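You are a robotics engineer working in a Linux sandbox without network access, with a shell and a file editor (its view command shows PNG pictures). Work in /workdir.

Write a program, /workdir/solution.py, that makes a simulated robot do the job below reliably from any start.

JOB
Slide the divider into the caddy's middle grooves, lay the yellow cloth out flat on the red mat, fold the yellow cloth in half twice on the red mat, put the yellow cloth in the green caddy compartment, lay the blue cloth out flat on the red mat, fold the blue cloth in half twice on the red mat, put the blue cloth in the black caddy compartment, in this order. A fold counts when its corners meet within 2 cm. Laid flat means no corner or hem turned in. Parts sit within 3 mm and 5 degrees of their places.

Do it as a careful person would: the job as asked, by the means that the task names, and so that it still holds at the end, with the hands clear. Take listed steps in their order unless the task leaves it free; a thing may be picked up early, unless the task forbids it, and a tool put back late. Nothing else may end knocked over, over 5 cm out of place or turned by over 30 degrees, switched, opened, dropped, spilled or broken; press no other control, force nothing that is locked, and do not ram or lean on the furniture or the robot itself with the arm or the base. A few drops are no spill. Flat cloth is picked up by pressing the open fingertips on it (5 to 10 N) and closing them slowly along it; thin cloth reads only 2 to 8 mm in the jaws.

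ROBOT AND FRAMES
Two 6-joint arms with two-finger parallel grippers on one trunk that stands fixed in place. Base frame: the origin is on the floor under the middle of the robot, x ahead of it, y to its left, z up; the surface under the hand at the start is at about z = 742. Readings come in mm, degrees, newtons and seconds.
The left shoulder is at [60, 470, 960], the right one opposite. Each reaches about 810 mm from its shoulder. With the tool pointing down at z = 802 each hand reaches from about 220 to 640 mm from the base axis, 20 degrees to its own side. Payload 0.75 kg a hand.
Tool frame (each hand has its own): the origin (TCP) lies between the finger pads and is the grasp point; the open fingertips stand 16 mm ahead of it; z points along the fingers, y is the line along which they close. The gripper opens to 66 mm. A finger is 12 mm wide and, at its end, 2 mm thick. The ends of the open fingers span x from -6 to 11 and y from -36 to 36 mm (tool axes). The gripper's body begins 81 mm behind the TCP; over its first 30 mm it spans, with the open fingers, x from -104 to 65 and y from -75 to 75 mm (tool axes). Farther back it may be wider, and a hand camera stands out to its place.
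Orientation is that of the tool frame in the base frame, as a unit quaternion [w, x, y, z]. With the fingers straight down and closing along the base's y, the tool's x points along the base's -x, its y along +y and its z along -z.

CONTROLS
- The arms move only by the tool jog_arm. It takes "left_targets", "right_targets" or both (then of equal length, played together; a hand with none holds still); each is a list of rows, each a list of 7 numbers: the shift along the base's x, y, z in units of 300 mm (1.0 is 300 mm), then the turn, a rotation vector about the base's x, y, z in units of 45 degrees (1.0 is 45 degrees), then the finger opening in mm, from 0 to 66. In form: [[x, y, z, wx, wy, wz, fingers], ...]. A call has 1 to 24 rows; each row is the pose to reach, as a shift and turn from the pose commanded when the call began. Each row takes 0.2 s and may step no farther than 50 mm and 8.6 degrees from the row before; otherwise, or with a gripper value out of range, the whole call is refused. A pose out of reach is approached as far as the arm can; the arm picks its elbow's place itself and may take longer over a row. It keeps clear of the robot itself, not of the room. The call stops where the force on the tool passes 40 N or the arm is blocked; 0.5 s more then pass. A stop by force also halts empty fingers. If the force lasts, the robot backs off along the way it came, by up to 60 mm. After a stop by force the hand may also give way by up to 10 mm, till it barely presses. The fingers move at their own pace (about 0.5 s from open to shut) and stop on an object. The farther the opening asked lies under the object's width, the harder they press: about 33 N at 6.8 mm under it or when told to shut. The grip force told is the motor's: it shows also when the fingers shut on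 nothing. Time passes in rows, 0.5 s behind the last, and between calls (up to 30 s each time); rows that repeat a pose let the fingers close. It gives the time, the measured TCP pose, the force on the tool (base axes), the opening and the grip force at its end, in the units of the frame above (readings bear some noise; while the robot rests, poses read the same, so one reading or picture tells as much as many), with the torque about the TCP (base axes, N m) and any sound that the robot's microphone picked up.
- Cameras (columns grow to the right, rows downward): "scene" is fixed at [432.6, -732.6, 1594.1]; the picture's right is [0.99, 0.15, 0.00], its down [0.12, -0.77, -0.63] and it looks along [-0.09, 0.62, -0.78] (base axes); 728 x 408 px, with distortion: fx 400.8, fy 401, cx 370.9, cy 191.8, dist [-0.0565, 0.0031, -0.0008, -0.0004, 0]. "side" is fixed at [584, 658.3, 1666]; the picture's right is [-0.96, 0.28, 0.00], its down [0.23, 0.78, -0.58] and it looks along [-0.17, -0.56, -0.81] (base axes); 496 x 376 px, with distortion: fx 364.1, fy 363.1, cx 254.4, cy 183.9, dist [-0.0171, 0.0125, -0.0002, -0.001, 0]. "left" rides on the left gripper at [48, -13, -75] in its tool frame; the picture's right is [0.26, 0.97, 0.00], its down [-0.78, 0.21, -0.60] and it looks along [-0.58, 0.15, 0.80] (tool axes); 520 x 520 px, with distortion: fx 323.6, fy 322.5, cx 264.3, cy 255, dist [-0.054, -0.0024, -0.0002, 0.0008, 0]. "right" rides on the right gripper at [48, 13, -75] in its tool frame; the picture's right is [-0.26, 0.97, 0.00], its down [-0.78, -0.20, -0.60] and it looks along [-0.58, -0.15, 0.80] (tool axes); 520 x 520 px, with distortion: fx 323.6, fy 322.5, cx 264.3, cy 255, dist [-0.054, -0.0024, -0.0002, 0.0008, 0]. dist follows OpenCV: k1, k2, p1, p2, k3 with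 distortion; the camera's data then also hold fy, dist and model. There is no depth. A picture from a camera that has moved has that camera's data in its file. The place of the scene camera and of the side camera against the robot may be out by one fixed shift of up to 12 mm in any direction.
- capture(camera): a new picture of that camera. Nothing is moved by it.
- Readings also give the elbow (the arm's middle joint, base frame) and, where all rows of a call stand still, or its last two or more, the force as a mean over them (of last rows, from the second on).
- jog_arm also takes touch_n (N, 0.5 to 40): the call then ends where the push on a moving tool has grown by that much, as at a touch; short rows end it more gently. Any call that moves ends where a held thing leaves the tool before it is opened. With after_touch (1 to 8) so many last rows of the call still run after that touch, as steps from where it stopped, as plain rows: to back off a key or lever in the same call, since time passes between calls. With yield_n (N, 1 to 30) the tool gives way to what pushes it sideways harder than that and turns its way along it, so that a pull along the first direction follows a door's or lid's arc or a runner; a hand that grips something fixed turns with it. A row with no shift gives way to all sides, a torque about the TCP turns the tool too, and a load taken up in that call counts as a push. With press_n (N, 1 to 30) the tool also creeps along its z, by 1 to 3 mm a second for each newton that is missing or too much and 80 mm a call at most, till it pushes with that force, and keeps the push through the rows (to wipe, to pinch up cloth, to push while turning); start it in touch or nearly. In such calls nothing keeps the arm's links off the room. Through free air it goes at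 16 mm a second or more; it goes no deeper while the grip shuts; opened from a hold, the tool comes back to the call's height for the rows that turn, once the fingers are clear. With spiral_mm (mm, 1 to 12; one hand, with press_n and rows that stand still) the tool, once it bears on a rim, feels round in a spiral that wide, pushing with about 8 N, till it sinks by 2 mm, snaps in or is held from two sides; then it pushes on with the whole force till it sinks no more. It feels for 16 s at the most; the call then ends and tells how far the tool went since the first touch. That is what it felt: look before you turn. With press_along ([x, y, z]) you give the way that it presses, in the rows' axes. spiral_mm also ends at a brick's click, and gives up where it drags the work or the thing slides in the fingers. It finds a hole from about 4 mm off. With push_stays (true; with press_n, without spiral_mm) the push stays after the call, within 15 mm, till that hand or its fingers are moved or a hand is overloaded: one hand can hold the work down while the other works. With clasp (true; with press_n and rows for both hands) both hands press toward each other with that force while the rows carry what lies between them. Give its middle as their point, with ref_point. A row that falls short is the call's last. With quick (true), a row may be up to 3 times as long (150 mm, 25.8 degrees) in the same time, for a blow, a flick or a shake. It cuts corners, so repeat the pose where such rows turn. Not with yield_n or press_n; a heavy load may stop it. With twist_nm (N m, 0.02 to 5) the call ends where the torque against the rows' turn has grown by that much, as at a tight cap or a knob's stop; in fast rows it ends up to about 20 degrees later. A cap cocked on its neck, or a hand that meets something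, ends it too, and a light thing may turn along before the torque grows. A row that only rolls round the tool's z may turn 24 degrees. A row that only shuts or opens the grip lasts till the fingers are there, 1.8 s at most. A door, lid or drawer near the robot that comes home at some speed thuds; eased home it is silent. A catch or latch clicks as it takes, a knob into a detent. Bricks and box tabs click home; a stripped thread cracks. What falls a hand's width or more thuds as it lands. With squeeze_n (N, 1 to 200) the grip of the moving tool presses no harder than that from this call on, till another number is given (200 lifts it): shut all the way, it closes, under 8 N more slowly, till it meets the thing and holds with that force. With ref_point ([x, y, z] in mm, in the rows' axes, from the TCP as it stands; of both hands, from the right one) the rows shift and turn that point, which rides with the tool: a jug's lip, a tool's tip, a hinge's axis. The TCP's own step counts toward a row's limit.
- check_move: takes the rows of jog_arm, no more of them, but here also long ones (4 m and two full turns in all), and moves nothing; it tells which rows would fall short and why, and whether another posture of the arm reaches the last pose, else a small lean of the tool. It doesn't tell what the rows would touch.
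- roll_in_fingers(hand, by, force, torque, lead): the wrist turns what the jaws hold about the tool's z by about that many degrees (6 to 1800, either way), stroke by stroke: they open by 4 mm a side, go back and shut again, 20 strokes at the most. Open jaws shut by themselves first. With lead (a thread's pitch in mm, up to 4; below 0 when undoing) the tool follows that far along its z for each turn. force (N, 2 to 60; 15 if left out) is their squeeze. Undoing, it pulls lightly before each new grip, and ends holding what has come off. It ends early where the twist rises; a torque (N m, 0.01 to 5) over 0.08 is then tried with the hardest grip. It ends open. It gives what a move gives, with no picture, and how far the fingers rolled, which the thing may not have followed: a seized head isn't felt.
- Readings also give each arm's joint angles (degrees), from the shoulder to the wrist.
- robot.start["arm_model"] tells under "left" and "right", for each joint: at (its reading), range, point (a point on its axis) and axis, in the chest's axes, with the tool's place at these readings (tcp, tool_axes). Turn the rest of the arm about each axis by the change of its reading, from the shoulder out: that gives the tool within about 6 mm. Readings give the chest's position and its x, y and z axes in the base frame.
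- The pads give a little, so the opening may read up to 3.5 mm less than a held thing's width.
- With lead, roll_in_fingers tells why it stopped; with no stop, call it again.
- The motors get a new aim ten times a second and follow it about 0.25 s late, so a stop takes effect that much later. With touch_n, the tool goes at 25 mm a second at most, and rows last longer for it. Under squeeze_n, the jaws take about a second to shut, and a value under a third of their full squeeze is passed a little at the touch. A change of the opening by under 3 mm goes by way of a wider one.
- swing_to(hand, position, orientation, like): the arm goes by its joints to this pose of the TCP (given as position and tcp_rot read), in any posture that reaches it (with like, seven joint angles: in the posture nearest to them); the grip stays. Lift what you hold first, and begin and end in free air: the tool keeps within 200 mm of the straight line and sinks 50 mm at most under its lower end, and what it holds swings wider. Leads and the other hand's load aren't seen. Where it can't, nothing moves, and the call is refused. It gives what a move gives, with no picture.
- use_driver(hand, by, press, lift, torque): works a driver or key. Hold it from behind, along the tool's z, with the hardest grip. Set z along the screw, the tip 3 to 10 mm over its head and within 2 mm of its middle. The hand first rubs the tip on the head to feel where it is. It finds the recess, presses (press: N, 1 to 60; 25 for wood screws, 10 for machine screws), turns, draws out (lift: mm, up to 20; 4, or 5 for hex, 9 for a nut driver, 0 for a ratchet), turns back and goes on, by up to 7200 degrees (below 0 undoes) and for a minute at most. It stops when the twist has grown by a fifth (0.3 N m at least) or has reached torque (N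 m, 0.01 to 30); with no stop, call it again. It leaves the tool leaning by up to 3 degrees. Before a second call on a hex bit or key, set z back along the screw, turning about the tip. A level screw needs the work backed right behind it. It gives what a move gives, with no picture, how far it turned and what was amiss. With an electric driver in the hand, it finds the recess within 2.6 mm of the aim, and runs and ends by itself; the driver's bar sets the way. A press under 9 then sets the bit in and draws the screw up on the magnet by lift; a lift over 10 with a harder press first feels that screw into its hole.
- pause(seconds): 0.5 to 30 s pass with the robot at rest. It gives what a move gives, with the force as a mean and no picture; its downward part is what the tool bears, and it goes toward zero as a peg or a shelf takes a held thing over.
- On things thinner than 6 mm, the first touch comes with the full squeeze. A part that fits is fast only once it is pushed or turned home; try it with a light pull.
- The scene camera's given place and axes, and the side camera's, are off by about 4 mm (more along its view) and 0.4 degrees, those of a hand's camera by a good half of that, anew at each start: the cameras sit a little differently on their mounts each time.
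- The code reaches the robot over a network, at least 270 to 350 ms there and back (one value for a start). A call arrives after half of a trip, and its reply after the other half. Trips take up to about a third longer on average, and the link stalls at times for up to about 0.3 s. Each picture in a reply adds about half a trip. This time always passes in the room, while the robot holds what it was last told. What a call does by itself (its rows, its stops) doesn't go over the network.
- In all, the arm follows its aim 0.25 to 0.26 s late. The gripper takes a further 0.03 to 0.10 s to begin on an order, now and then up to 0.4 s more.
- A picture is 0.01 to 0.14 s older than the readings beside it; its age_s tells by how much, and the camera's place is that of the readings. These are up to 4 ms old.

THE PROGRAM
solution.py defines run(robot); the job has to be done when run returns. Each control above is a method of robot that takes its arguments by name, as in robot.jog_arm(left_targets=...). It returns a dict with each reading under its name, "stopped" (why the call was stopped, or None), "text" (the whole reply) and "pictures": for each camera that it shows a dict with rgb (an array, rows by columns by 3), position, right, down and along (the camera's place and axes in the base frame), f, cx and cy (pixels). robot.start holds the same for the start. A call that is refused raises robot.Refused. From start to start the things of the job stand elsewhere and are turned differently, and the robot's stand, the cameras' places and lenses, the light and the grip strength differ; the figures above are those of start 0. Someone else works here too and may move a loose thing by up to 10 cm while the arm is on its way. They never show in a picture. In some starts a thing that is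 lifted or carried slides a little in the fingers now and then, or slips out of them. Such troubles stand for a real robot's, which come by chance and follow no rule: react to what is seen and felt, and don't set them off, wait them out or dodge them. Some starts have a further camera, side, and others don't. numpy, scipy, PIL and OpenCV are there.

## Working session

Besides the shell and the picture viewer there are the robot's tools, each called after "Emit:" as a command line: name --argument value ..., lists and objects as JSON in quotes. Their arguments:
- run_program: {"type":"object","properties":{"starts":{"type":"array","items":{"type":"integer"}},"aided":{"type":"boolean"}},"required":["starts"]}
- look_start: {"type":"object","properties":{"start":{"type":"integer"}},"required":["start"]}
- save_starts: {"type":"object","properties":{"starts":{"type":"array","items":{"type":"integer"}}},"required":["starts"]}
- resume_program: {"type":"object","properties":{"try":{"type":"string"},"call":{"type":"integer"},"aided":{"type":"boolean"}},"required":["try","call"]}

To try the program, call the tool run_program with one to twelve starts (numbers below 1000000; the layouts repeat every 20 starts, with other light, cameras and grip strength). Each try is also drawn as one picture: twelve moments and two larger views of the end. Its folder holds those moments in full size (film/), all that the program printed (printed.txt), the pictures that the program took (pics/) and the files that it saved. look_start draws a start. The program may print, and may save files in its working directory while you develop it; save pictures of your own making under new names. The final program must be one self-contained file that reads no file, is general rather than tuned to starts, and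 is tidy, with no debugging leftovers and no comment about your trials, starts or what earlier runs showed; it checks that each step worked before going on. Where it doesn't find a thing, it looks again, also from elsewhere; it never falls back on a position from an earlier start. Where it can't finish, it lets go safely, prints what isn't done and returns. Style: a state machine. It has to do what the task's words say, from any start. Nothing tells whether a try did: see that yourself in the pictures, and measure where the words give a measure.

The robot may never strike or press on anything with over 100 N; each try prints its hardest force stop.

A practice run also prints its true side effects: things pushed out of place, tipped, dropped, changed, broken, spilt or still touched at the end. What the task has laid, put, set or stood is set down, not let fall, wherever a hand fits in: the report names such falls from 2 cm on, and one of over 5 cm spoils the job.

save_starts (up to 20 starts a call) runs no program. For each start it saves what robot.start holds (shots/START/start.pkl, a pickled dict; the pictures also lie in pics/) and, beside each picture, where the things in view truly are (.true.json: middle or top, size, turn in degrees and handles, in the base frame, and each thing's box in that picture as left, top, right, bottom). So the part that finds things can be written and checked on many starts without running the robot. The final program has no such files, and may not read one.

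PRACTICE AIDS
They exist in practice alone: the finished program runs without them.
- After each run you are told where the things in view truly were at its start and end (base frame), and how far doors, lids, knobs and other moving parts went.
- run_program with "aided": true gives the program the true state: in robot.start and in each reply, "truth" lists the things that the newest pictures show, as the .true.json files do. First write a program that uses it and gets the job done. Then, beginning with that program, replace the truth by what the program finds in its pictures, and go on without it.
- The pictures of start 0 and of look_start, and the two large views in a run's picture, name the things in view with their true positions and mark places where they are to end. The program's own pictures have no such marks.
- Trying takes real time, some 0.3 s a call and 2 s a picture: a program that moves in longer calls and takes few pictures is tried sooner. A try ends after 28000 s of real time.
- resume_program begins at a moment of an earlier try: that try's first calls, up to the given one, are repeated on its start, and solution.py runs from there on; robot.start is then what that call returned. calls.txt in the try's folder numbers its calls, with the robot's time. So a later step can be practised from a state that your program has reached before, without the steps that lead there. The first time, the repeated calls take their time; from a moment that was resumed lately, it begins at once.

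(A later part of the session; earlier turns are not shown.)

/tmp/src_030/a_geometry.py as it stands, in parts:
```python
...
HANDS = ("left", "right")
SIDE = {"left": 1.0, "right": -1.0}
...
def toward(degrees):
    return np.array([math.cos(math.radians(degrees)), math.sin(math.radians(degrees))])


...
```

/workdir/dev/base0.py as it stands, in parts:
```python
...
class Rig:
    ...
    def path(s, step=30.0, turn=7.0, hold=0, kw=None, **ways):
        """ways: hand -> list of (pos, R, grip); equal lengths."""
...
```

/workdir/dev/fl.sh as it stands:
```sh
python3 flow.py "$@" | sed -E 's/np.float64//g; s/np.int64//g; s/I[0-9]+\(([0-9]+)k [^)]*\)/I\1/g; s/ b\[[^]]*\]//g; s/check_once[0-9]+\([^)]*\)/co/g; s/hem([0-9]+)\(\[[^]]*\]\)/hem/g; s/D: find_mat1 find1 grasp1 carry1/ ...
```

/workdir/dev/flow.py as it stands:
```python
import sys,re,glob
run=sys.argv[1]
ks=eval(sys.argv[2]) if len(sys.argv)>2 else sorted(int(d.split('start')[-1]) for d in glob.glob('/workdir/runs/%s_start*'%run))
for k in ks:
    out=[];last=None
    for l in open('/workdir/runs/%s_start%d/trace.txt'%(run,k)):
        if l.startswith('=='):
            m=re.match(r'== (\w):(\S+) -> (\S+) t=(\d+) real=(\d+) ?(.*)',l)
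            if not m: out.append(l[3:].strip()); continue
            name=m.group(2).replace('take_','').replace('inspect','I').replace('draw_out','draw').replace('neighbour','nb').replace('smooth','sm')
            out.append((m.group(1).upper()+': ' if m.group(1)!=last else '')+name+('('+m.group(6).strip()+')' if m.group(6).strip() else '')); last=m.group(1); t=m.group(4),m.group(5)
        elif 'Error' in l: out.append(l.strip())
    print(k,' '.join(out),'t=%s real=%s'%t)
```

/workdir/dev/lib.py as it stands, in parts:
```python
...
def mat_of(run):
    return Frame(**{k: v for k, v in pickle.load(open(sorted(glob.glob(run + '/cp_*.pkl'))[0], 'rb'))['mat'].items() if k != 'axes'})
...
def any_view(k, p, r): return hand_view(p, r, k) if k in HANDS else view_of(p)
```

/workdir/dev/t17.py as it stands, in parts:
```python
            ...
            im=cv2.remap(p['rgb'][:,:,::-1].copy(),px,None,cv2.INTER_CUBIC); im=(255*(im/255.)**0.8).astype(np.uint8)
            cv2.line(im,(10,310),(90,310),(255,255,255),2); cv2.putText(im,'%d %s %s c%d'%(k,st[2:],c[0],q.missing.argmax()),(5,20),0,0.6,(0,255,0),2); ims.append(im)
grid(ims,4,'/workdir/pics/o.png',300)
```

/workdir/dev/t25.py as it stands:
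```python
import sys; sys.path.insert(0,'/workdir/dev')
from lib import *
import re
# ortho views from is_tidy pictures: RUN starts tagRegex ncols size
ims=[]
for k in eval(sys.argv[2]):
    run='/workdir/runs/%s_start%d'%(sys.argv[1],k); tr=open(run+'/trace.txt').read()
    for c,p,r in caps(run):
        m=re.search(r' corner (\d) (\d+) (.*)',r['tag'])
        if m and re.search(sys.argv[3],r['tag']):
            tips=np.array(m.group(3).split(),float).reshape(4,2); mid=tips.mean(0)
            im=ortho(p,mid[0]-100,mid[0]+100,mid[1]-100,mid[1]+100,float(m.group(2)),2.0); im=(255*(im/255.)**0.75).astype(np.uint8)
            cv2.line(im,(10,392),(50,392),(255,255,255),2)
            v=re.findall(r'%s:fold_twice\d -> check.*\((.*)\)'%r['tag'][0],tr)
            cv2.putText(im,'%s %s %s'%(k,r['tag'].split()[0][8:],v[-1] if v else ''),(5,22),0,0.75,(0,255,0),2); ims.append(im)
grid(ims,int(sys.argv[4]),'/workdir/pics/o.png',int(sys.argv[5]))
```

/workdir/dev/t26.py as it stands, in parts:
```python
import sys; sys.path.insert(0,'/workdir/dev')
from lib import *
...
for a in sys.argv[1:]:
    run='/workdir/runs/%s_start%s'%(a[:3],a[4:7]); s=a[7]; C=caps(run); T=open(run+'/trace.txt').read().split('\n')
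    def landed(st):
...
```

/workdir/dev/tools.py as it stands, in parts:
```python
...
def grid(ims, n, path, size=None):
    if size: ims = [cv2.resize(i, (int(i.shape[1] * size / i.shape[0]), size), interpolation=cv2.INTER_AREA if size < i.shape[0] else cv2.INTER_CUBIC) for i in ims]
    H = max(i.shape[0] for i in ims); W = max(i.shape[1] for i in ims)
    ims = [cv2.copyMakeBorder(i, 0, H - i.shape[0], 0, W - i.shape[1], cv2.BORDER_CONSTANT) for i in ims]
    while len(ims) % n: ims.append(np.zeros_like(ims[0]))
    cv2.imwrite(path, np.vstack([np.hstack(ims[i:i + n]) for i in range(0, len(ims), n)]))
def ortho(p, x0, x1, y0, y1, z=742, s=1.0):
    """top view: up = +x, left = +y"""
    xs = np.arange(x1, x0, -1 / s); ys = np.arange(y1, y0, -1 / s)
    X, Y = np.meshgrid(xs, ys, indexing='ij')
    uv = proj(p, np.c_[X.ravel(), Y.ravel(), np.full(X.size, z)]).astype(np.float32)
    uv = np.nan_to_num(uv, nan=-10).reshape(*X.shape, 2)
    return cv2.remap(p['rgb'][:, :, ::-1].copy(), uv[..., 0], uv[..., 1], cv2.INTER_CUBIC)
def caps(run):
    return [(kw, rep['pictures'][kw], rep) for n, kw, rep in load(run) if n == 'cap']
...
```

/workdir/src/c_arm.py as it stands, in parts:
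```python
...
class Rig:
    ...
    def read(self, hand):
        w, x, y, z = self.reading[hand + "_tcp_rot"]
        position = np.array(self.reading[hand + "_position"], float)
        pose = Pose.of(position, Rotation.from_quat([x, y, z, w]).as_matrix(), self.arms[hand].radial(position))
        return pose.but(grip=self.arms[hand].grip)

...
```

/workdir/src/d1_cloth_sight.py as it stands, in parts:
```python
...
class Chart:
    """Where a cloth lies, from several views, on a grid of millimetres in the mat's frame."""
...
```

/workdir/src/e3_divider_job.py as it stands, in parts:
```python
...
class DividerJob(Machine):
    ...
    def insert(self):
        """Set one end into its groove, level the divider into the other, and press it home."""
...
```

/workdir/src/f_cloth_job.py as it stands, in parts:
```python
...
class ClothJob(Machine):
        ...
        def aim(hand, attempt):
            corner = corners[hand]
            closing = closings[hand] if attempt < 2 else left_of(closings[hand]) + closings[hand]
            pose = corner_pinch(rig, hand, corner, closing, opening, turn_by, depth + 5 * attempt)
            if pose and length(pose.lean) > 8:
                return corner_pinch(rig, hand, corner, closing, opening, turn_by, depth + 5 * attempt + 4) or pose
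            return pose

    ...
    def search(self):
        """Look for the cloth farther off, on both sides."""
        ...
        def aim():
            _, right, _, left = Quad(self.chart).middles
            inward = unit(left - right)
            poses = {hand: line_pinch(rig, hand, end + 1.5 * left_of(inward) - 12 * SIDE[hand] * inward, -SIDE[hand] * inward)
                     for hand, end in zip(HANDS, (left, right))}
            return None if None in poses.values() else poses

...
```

View /workdir/pics/o.png

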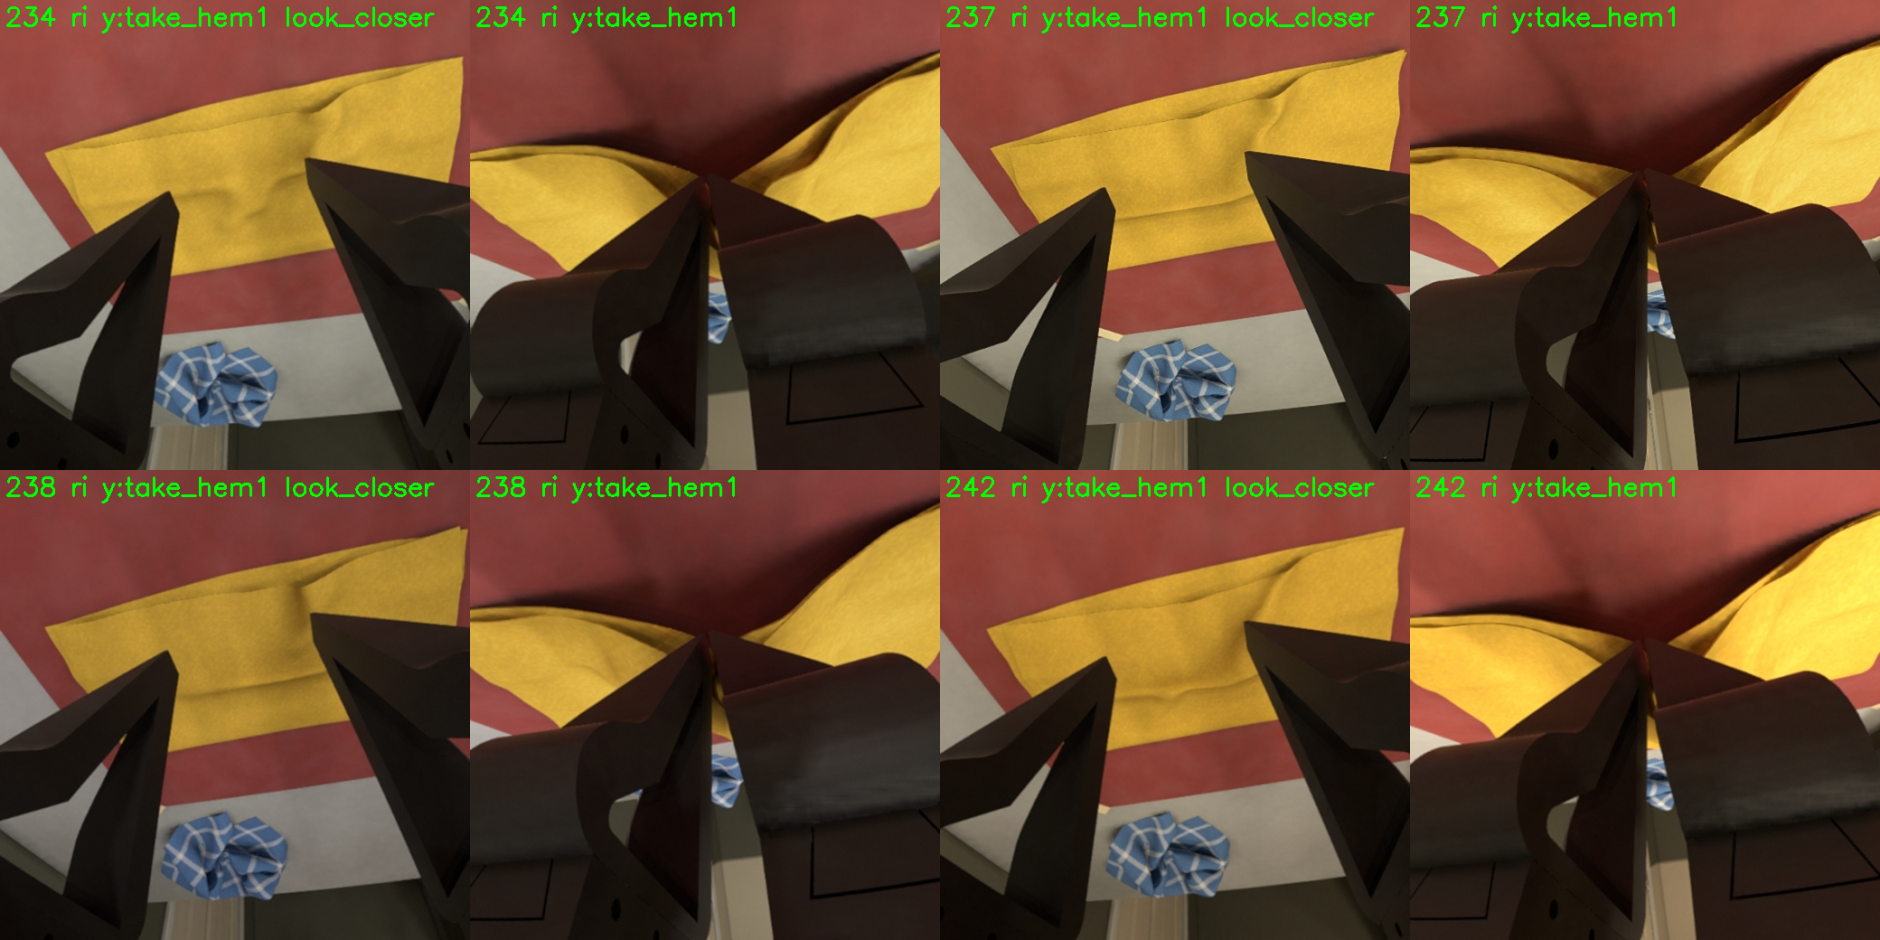

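```bash
cd /workdir/dev; cat > t27.py <<'E'
import sys; sys.path.insert(0,'/workdir/dev')
from lib import *
import re
# ortho close view before a corner pinch with the fingertips drawn: RUN starts stateRegex ncols size
ims=[]
for k in eval(sys.argv[2]):
    run='/workdir/runs/%s_start%d'%(sys.argv[1],k); T=open(run+'/trace.txt').read().split('\n')
    for c,p,r in caps(run):
        if re.search(sys.argv[3]+r' take\s*$',r['tag']):
            st=r['tag'].split()[0]
            ls=[l for l in T if l.startswith('#') and st+' ' in l and 'n14' in l and int(l.split()[0][1:])>r['n']]
            if not ls: continue
            m=re.search(r'\| %s tip\[([^\]]*)\] aim.*?yaw(-?\d+).*? o([\d.]+)'%c[0],ls[0])
            if not m: continue
            t=np.array(m.group(1).split(),float); yaw=float(m.group(2))
            im=ortho(p,t[0]-80,t[0]+80,t[1]-80,t[1]+80,744,2.5); im=(255*(im/255.)**0.85).astype(np.uint8)
            for s in (-24,24):
                a,b=[200-2.5*(s*toward(yaw+90)+d*toward(yaw)) for d in (-6,6)]
                cv2.line(im,(int(a[1]),int(a[0])),(int(b[1]),int(b[0])),(255,0,255),2)
            cv2.putText(im,'%d %s o%s'%(k,st[2:].replace('take_',''),m.group(3)),(5,22),0,0.75,(0,255,0),2); ims.append(im)
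grid(ims,int(sys.argv[4]),'/workdir/pics/o.png',int(sys.argv[5]))
E
rm -f ../pics/o.png; python3 t27.py 031 "range(234,246)" "y:take_neighbour1" 4 400; sh fl.sh 031 | cut -c1-260
```

```text
234  insert1 check1 check1 Y: I25 any draw t303 nb I74 sm I80 unroll I88 fold_once co bare_hem hem fold_twice1((42, 0.6)) ct(21.7k [147 138 141 129] [1, 13]) tidy ct(21.6k [140 142 143 128] [5, -0]) packet((3, 1.3)) stow1 check_stowed1(24.5k [153 149 139 148] 
235  insert1 check1 check1 Y: I25 any draw t298 nb I68 sm I73 unroll I87 comb@1 I88 fold_once co bare_hem hem fold_twice1((42, 0)) ct(25.6k [176 154 128 128]) peel1 draw t155 draw t173 I21 any draw t235 draw t263 draw t214 draw t240 I27 any draw t261 draw t293
236  insert1 check1 check1 Y: I24 any draw t309 nb I41 any I41 any draw t295 nb draw t274 draw t284 nb draw t352 draw t353 draw t369 draw t364 I32 any draw t257 draw t324 draw t332 draw t332 I29 any draw t263 draw t348 nb I62 sm I77 unroll I87 comb@0 I87 comb@
237  insert1 check1 check1 Y: I25 any draw t300 nb I76 sm I79 unroll I88 fold_once co bare_hem hem fold_twice1((25, 0.6)) ct(22.6k [146 143 131 144] [2, 15]) tidy ct(22.3k [140 147 126 145] [0, 0]) packet((2.7, 1.5)) stow1 check_stowed1(23.2k [143 146 144 151]
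238  insert1 check1 check1 Y: I25 any draw t299 nb I77 sm I79 unroll I88 comb@1 I88 fold_once co bare_hem hem fold_twice1((42, 0.6)) ct(22.6k [144 148 136 141] [0, 0]) packet((2.4, 1.5)) stow1 check_stowed1(23.8k [139 144 144 145] [-5, -15]) tidy check_stowed2
239  insert1 check1 check1 Y: I25 any draw t297 nb I45 any draw t312 draw t343 draw t284 draw t220 draw t198 draw t200 I26 any draw t219 draw t254 draw t286 draw t290 nb draw t252 draw t245 draw t308 draw t301 nb I64 sm I68 unroll I86 pull I83 unroll I86 pull 
240  insert1 check1 check1 Y: I25 any draw t293 nb I73 sm I79 unroll I87 fold_once co bare_hem hem co peel1 draw t326 draw t329 nb I68 sm I78 unroll I87 comb@1 I87 fold_once co bare_hem hem fold_twice1((0, 0.6)) ct(21.9k [141 142 137 143] [2, 15]) tidy ct(22.0
241  insert1 check1 check1 Y: I25 any draw t326 nb I37 any draw t256 draw t323 draw t250 draw t169 draw t184 I19 any draw t229 draw t291 nb draw t255 draw t237 t216 t237 I23 any draw t194 draw t267 draw t223 I28 any draw t157 draw t206 I22 any draw t213 draw t
242  insert1 check1 check1 Y: I25 any draw t285 draw t336 nb I74 sm I79 unroll I88 fold_once co bare_hem hem fold_twice1((42, 0.6)) ct(24.0k [144 147 133 152] [-0, 13]) tidy ct(24.3k [145 160 132 150] [0, 0]) packet((3, 1.5)) stow1 check_stowed1(22.4k [143 141
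243  insert1 check1 check1 Y: I25 any draw t313 nb I44 any draw t353 nb I70 sm I71 unroll I86 pull I87 fold_once co bare_hem hem fold_twice1((42, 0)) I20 any draw t291 draw t303 nb I70 sm I76 unroll I86 pull I87 comb@0 I87 comb@0 I87 turn_out@0 I87 comb@0 I87 
244  insert1 check1 find2 grasp2 carry2 insert2 check2 check2 Y: I25 any draw t334 nb I73 sm I80 unroll I87 fold_once co bare_hem hem fold_twice1((0, 0.6)) ct(23.5k [163 139 135 141] [2, 40]) tidy ct(23.3k [143 156 133 146] [0, 0]) packet((1.6, 1.4)) ct(21.1k 
245  insert1 check1 check1 Y: I25 any draw t232 draw t244 draw t271 draw t240 draw t272 nb I65 sm I69 unroll I86 pull I87 comb@2 I88 fold_once co bare_hem hem fold_twice1((25, 0.6)) ct(22.7k [156 139 133 143] [4, 37]) tidy ct(22.3k [145 140 122 148] [-3, 26]) 
```

View /workdir/pics/o.png

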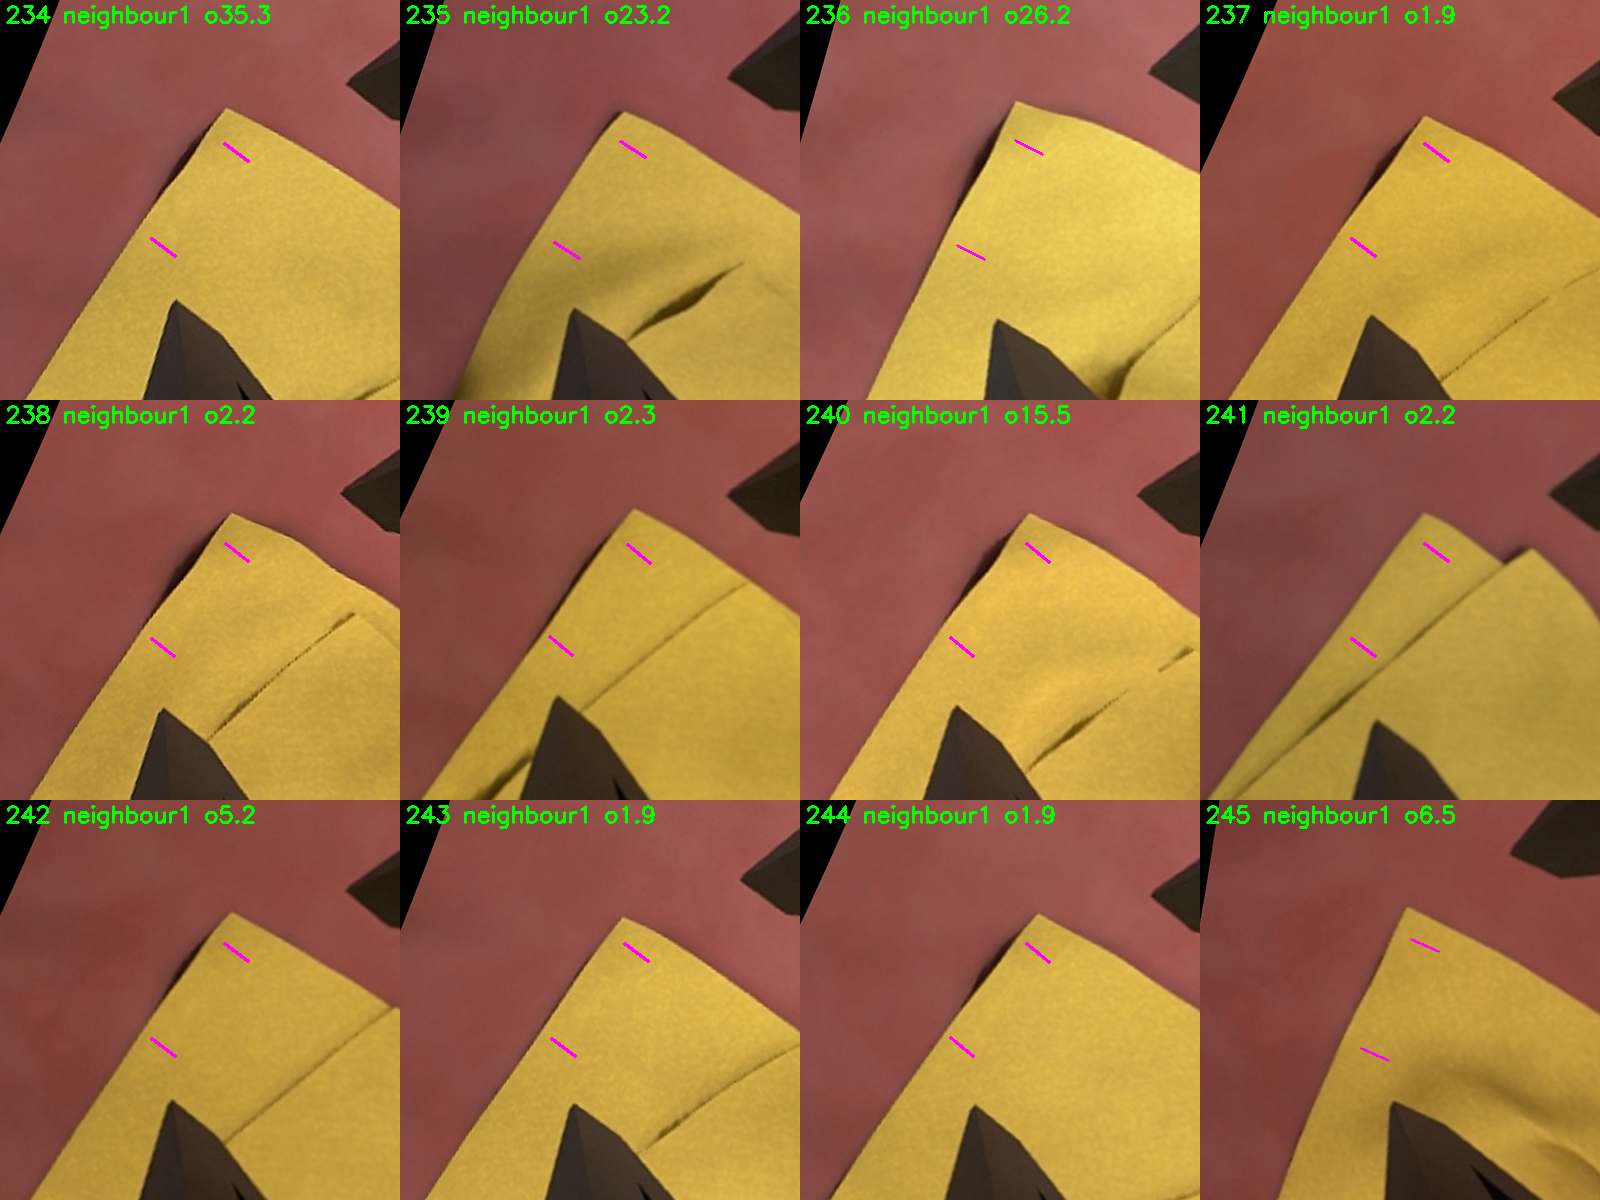

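```bash
cd /workdir/dev; cat > t28.py <<'E'
import sys; sys.path.insert(0,'/workdir/dev')
from lib import *
import re
# tails: RUN starts minlen maxlen ncols size
ims=[]
for k in eval(sys.argv[2]):
    run='/workdir/runs/%s_start%d'%(sys.argv[1],k); tr=open(run+'/trace.txt').read(); C=None
    for st,nx,note in re.findall(r'== (\w:take_tail\d+) -> (\w+) t=\d+ real=\d+ +(.*)',tr):
        nums=re.findall(r'-?\d+\.?\d*',note.replace('float64',''))
        if len(nums)<3 or not int(sys.argv[3])<=float(nums[-1])<=int(sys.argv[4]) or (nx=='take_neighbour')!=(len(sys.argv)>7): continue
        C=C or caps(run); E=[e for e in C if e[2]['tag'].startswith(st+' see') and e[0] in HANDS]
        c,p,r=E[-1]; mid=Chart(mat_of(run),'yellow' if st[0]=='y' else 'blue',[any_view(*e) for e in C if e[2]['tag'].startswith(st+' see')]).middle
        im=ortho(p,mid[0]-230,mid[0]+130,mid[1]-180+SIDE[c]*40,mid[1]+180+SIDE[c]*40,744,1.0); im=(255*(im/255.)**0.85).astype(np.uint8)
        cv2.putText(im,'%d %s %s'%(k,st[11:],' '.join(nums)),(5,22),0,0.75,(0,255,0),2); ims.append(im)
print(len(ims)); grid(ims[:35],int(sys.argv[5]),'/workdir/pics/o.png',int(sys.argv[6]))
E
rm -f ../pics/o.png; python3 t28.py 031 "range(234,246)" 255 420 7 270
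```

```text
31
```

View /workdir/pics/o.png

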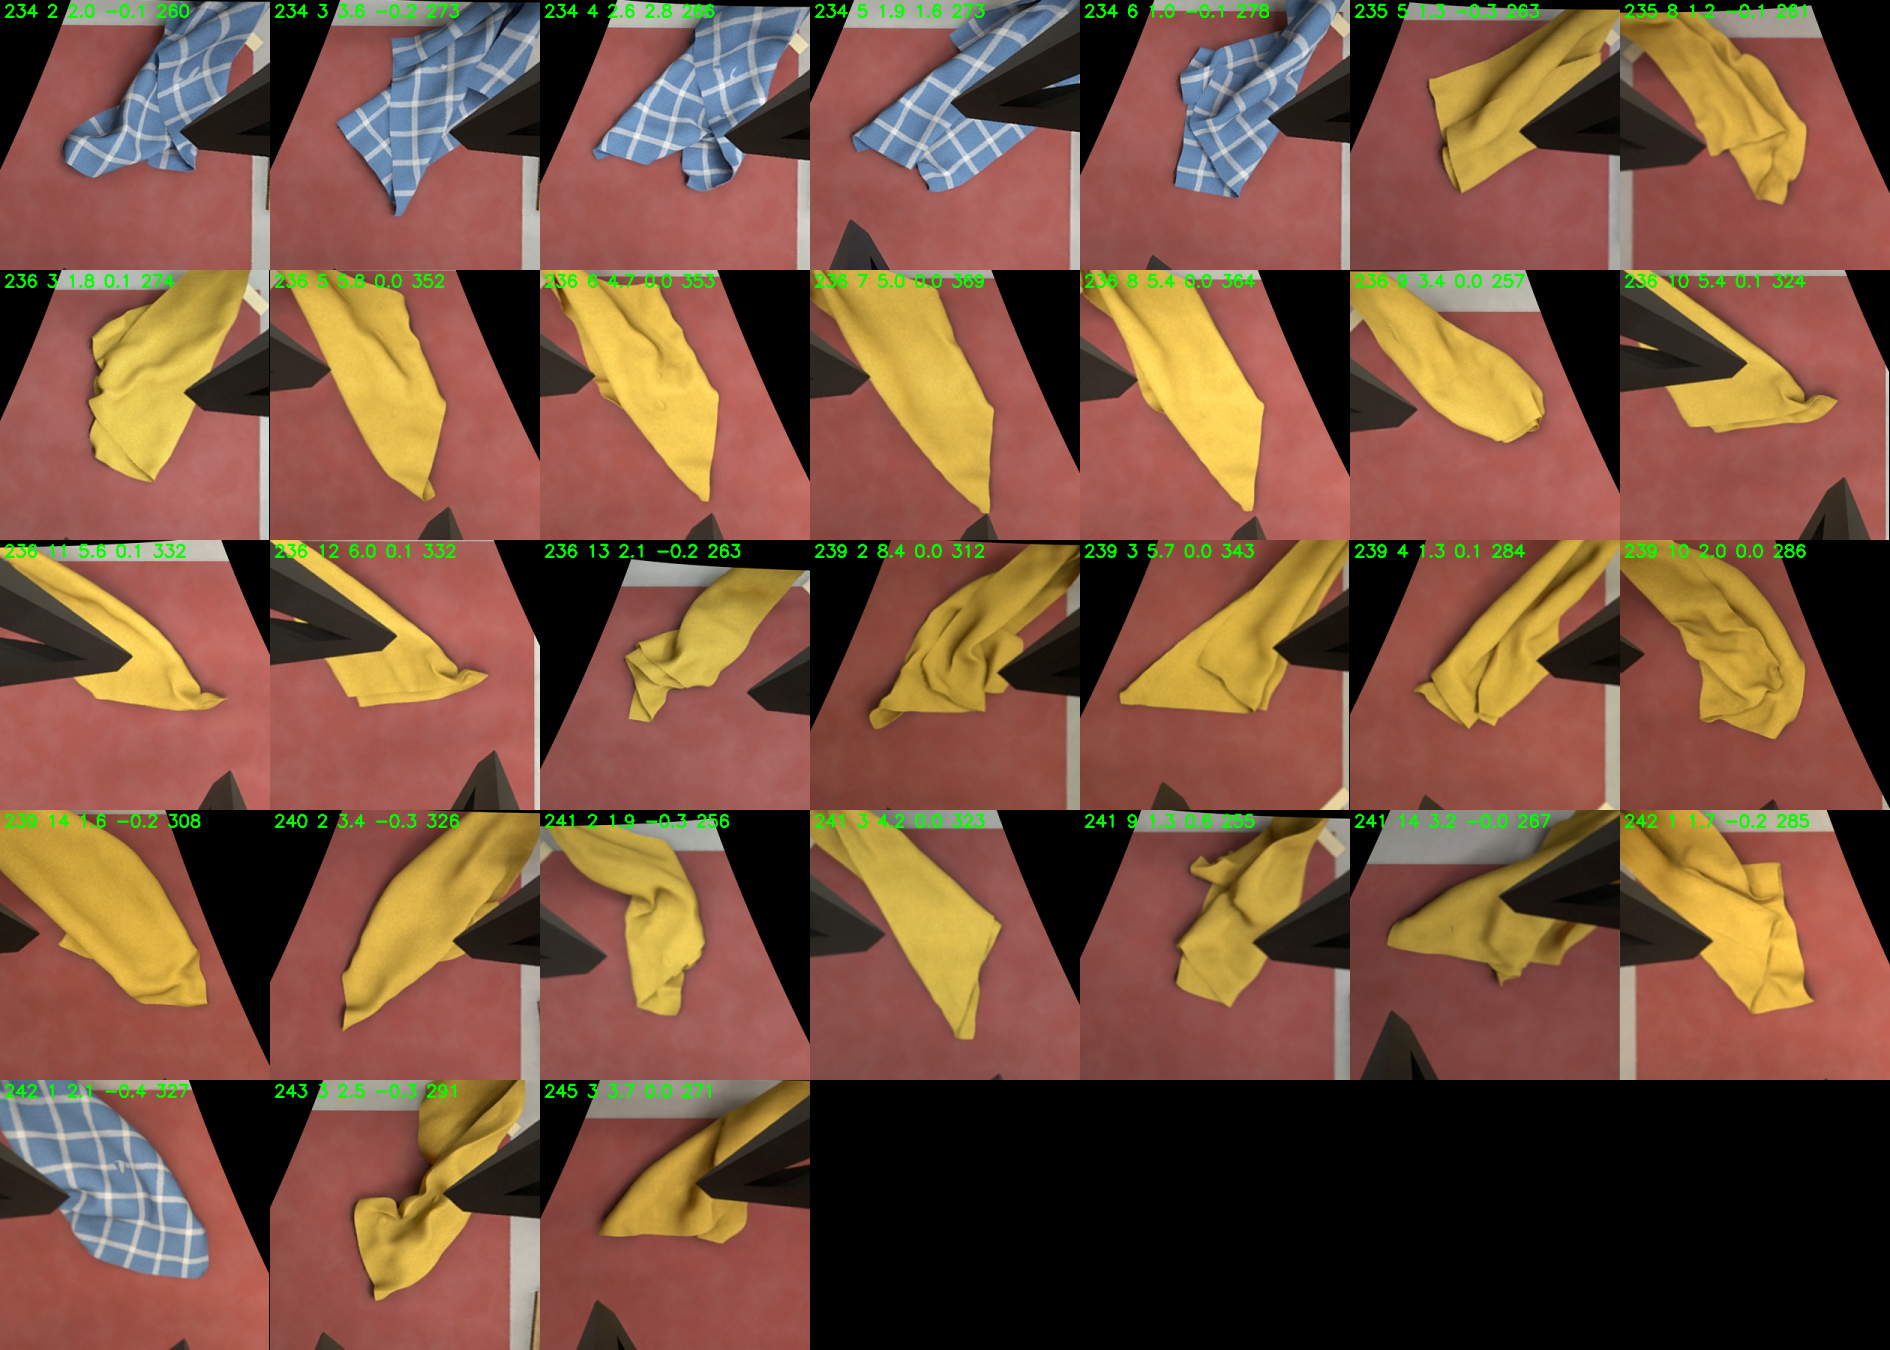

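```bash
cd /workdir/dev; rm -f ../pics/o.png; python3 t25.py 031 "range(234,246)" "stowed" 6 320; grep -E "b:tidy|b:check_stowed" ../runs/031_start242/trace.txt | sed -E 's/ +/ /g' | cut -c1-200 | tail -22
```

```text
#411 b:check_stowed1 check_stowed t=868.8 n16 | r tip[ 533.7 -429.6 1026.1] aim[ 526.4 -421.4 1017. ] yaw-90 lean[-2. 13.] F[-9. -0. -3.] o65.8 g0
#413 b:check_stowed1 check_stowed.is_tidy.is_tidy t=872.0 n9 | r tip[ 457.8 -309.1 847.3] aim[ 457.6 -311.9 841. ] yaw-43 lean[ 16. -14.] F[ 0. -1. 2.] o65.8 g0
== b:check_stowed1 -> tidy t=872 real=2508 21.9k [136 148 145 148] b[4 4 4 5] [18.0, 0.0]
#415 b:tidy1 t=875.1 n8 | r tip[ 487.3 -357.5 839. ] aim[ 492.5 -357.6 842. ] yaw-0 lean[-1. 0.] F[-7. -1. 1.] o3.6 g0
#416 b:tidy1 sweep.touch_down t=876.8 n4 | r tip[ 511.2 -368.1 793.2] aim[ 506.4 -365.8 790. ] yaw0 lean[1. 0.] F[ 1. -1. 2.] o3.6 g0
#417 b:tidy1 sweep.touch_down t=878.4 n4 | r tip[ 499.1 -362.4 770.8] aim[ 499.4 -361.7 771. ] yaw0 lean[ 0. -0.] F[ 0. -0. 2.] o3.6 g0
#418 b:tidy1 sweep.touch_down t=879.8 n3 | r tip[ 492.8 -357.9 752. ] aim[ 492.5 -357.6 752. ] yaw-0 lean[-0. -0.] F[ 2. -1. 2.] o3.6 g0
#419 b:tidy1 sweep t=882.4 n9 | r tip[ 478. -348.4 748.9] aim[ 473.9 -354.9 752.1] yaw-0 lean[1. 0.] F[6. 3. 6.] o2.4 g0
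#420 b:tidy1 sweep.lift_off t=883.6 n2 | r tip[ 465.5 -352.4 803.6] aim[ 478. -348.5 818.9] yaw-0 lean[-2. -1.] F[ 0. -0. -4.] o2.2 g0
== b:tidy1 -> check_stowed t=884 real=2534 
#421 b:check_stowed2 check_stowed t=887.7 n16 | r tip[ 531.7 -418.6 1023.4] aim[ 526.4 -421.4 1017. ] yaw-89 lean[-0. 13.] F[-9. 0. -4.] o66.0 g0
== b:check_stowed2 -> fetch t=888 real=2561 19.3k [178 94 163 64] b[40 16 18 10] 
== b:check_stowed2 -> done t=888 real=2561 
#423 b:check_stowed2 t=889.5 n2 | l tip[ 347.1 398.7 1037.5] aim[ 348.5 401.5 1033.9] yaw-45 lean[ 1. -0.] F[ 3. -1. 3.] o64.7 g0
#424 b:check_stowed2 t=894.8 n22 | r tip[ 352.9 -404.4 1036.6] aim[ 348.6 -401.5 1034. ] yaw44 lean[-2. 1.] F[6. 1. 2.] o66.0 g0
```

View /workdir/pics/o.png

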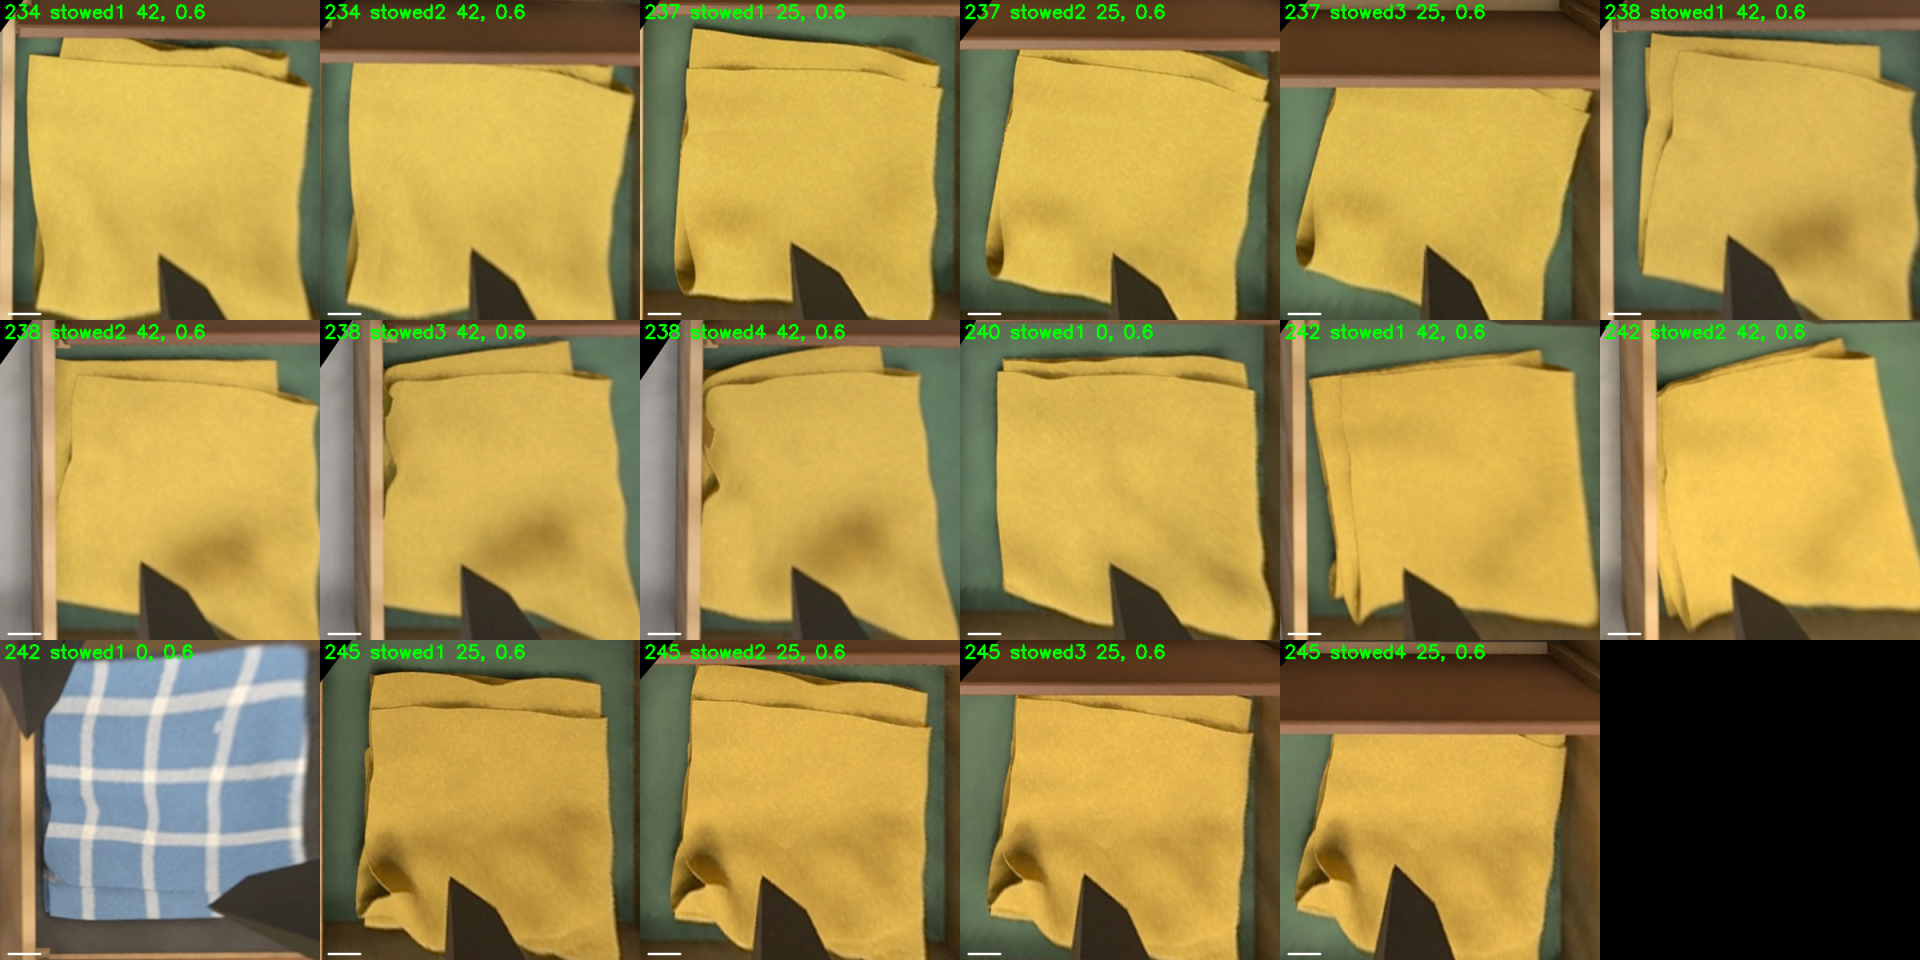

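```bash
cd /workdir; tail -12 dev/e23.py; grep -n "def see_caddy" -A16 src/e3_divider_job.py; grep -n "class Caddy" -A14 src/d2_wood_sight.py; cat dev/fake_states.py
```

```text
    Job.STEPS = {k: Job.STEPS[k] for k in ('set_divider', 'stow_blue' if K >= 6 else 'stow_yellow')}
    _run(robot)
ClothJob.LIMITS['peel'] = 0
_tend = ClothJob.tend_corner
def tend_corner(self):
    out = _tend(self); hand, corner, inward, _ = out; self.tending = out
    corner_shot(self, 'before'); return out
def corner_shot(self, tag):
    hand, corner, inward, _ = self.tending; rig = self.rig
    if not rig.move({hand: rig.arms[hand].aiming(at(corner + 10 * inward, MAT_Z), rig.arms[hand].radial(corner), 35, 160)}):
        snap(rig, [hand], 'closeup %s %.0f %.0f 744' % (tag, *(corner + 10 * inward)))
ClothJob.tend_corner = tend_corner
5:def see_caddy(rig, mat, near=None, attempt=0):
6-    """Look over the caddy's side of the table. Gives the caddy, or None, and the pictures."""
7-    middle = (near.origin if near else mat.world([0, -400])) + 50 * min(attempt, 1) * toward(120 * attempt)
8-    views = []
9-    for offset, z, yaw, lean in (((-65, 95), 1080, 0, -18), ((0, -15), 1060, 90, -15)):
10-        rig.untangle("right")
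11-        rig.move({"right": Pose(at(middle + offset, z), yaw, lean * toward(yaw))})
12-        views.append(rig.look("right", mat))
13-    return Caddy.find(views, near), views
14-
15-
16-class DividerJob(Machine):
17-    FIRST = "find"
18-    LIMITS = dict(find=12, grasp=9, carry=16, insert=14, reseat=13, check=8)
19-    SEAT = Divider.TOP - Divider.HEIGHT
20-    DEPTH = 17.0
21-    NUDGES = ((0, 0), (3, 0), (-2.5, 0), (0, 2.5), (0, -2.5), (5, 0), (-5, 0))
94:class Caddy(Block):
95-    HALF, TOP, HUES = np.array([212.0, 107.0]), 782.0, (0.43, 0.66)
96-    FLOOR, WALL, STRIP, COMPARTMENT = 747.0, 6.0, 12.0, 108.0
97-
98-    def edges(self, camera):
99-        yield from super().edges(camera)
100-        inner = self.HALF[1] - self.WALL
101-        for side in (1, -1):
102-            yield at((side * self.STRIP, -80), self.FLOOR), at((side * self.STRIP, 80), self.FLOOR), (side, 0)
103-            if side * camera[1] > inner:
104-                for end in (1, -1):
105-                    yield at((end * 30, side * inner), self.TOP), at((end * 190, side * inner), self.TOP), (0, -side)
106-
107-    def greenness(self, views, side):
108-        spots = np.stack(np.meshgrid(side * np.arange(20, 200, 3), np.arange(-92, 92, 3), self.FLOOR), axis=-1)
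import sys; sys.path.insert(0,'/workdir/dev')
import fake, os, re
for i in map(int, sys.argv[1:]):
    d='/tmp/fake_start%d'%i; os.makedirs(d,exist_ok=True); os.chdir(d)
    if os.path.exists('trace.txt'): os.remove('trace.txt')
    g={'__name__':'solution'}; exec(compile(open('/workdir/solution.py').read(),'/workdir/solution.py','exec'),g)
    np=g['np']; cv2=g['cv2']
    R=lambda x0,x1,y0,y1:[(x0,y0),(x1,y0),(x1,y1),(x0,y1)]
    once=R(-130,166,-40,108) if i%3 else R(-110,38,-148,148)
    once=R(-122,174,-68,80)
    shapes={'inspect1':R(-150,-20,250,380),'take_any1':R(-150,-20,250,380),'take_tail1':[(220,130),(-60,0),(-80,-80),(-70,-105),(10,-130)],'take_tail2':[(220,130),(-40,0),(-50,-100),(50,-110)],'take_tail3':[(220,-130),(-60,0),(-90,100),(10,130)][::-1],'take_neighbour1':[(-120,-160),(90,40),(-120,240)],
      'inspect2':R(-70,200,-145,145),'smooth1':R(-70,200,-145,145),'inspect3':R(-124,140,-148,148),'inspect4':R(-100,176,-148,148),'inspect5':[(-124,-148),(172,-148),(172,133),(157,148),(-124,148)],'inspect6':[(-124,-148),(172,-148),(172,133),(157,148),(-124,148)],'turn_out1':[(-124,-148),(172,-148),(172,120),(144,148),(-124,148)],'inspect8':R(-124,172,-148,148),'fold_once1':R(-124,172,-148,148),'check_once1':once,'bare_hem1':once,'take_hem1':once,'fold_twice1':once,'check_twice1':R(-82,66,-116,32),'peel1':R(-82,66,-116,32),'stow1':R(-82,66,-116,32),'check_twice2':R(-82,66,-116,32),'inspect7':R(-124,172,-148,148),'fold_once2':R(-124,172,-148,148),'check_once2':once,'bare_hem2':once,'take_hem2':once,'fold_twice2':once,'fetch1':R(-190,-10,-495,-305)}
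    def init(c, mat, colour, views, z=0):
        shapes.update({'check_stowed%d'%k:np.array(R(-75,75,-75,75))+mat.origin-[400,0]+[-108 if colour=='yellow' else 108,0] for k in range(9)}); c.mat = mat; m = np.zeros(c.HIGH - c.LOW, np.uint8); p=np.array(shapes.get(g['STATE'][0][2:],R(-82,66,-116,32) if re.search('check_twice|packet|peel',g['STATE'][0]) else R(0,10,0,10)))+[400,0]-mat.origin-c.LOW
        cv2.fillPoly(m,[p[:,::-1].round().astype(np.int32)],1); c.mask=m>0; c.bare = ~c.mask; c.area = c.mask.sum(); c.middle=mat.world(np.argwhere(c.mask).mean(axis=0) + c.LOW)
    g['Chart'].__init__=init
    cov=g['Chart'].covers; g['Chart'].covers=lambda c,xy: cov(c,xy)&('take_hem' not in g['STATE'][0])
    g['Colours'].is_shaded_mat=lambda c: c.bright>-1
    def work(j): j.caddy=g['Caddy']([*j.mat.world([5,-405]),0,0,0]); j.green_side=-1; return True
    g['DividerJob'].work=work; g['ClothJob'].LIMITS['search']=1
    op=g['Rig'].opening; g['Rig'].opening=lambda r,h: op(r,h)+('packet' in g['STATE'][0])
    tc=g['Folded'].top_corner; g['Folded'].top_corner=lambda f,v,k,z: 0*tc(f,v,k,z)+(f.tips.mean(0)-f.tips[k])*(0.15 if g['STATE'][0][-1]=='1' else 0)
    g['run'](fake.Fake(i)); print(); os.system('cut -c1-250 trace.txt | grep -E "%s"' % os.environ.get('G','==|Error'))
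```

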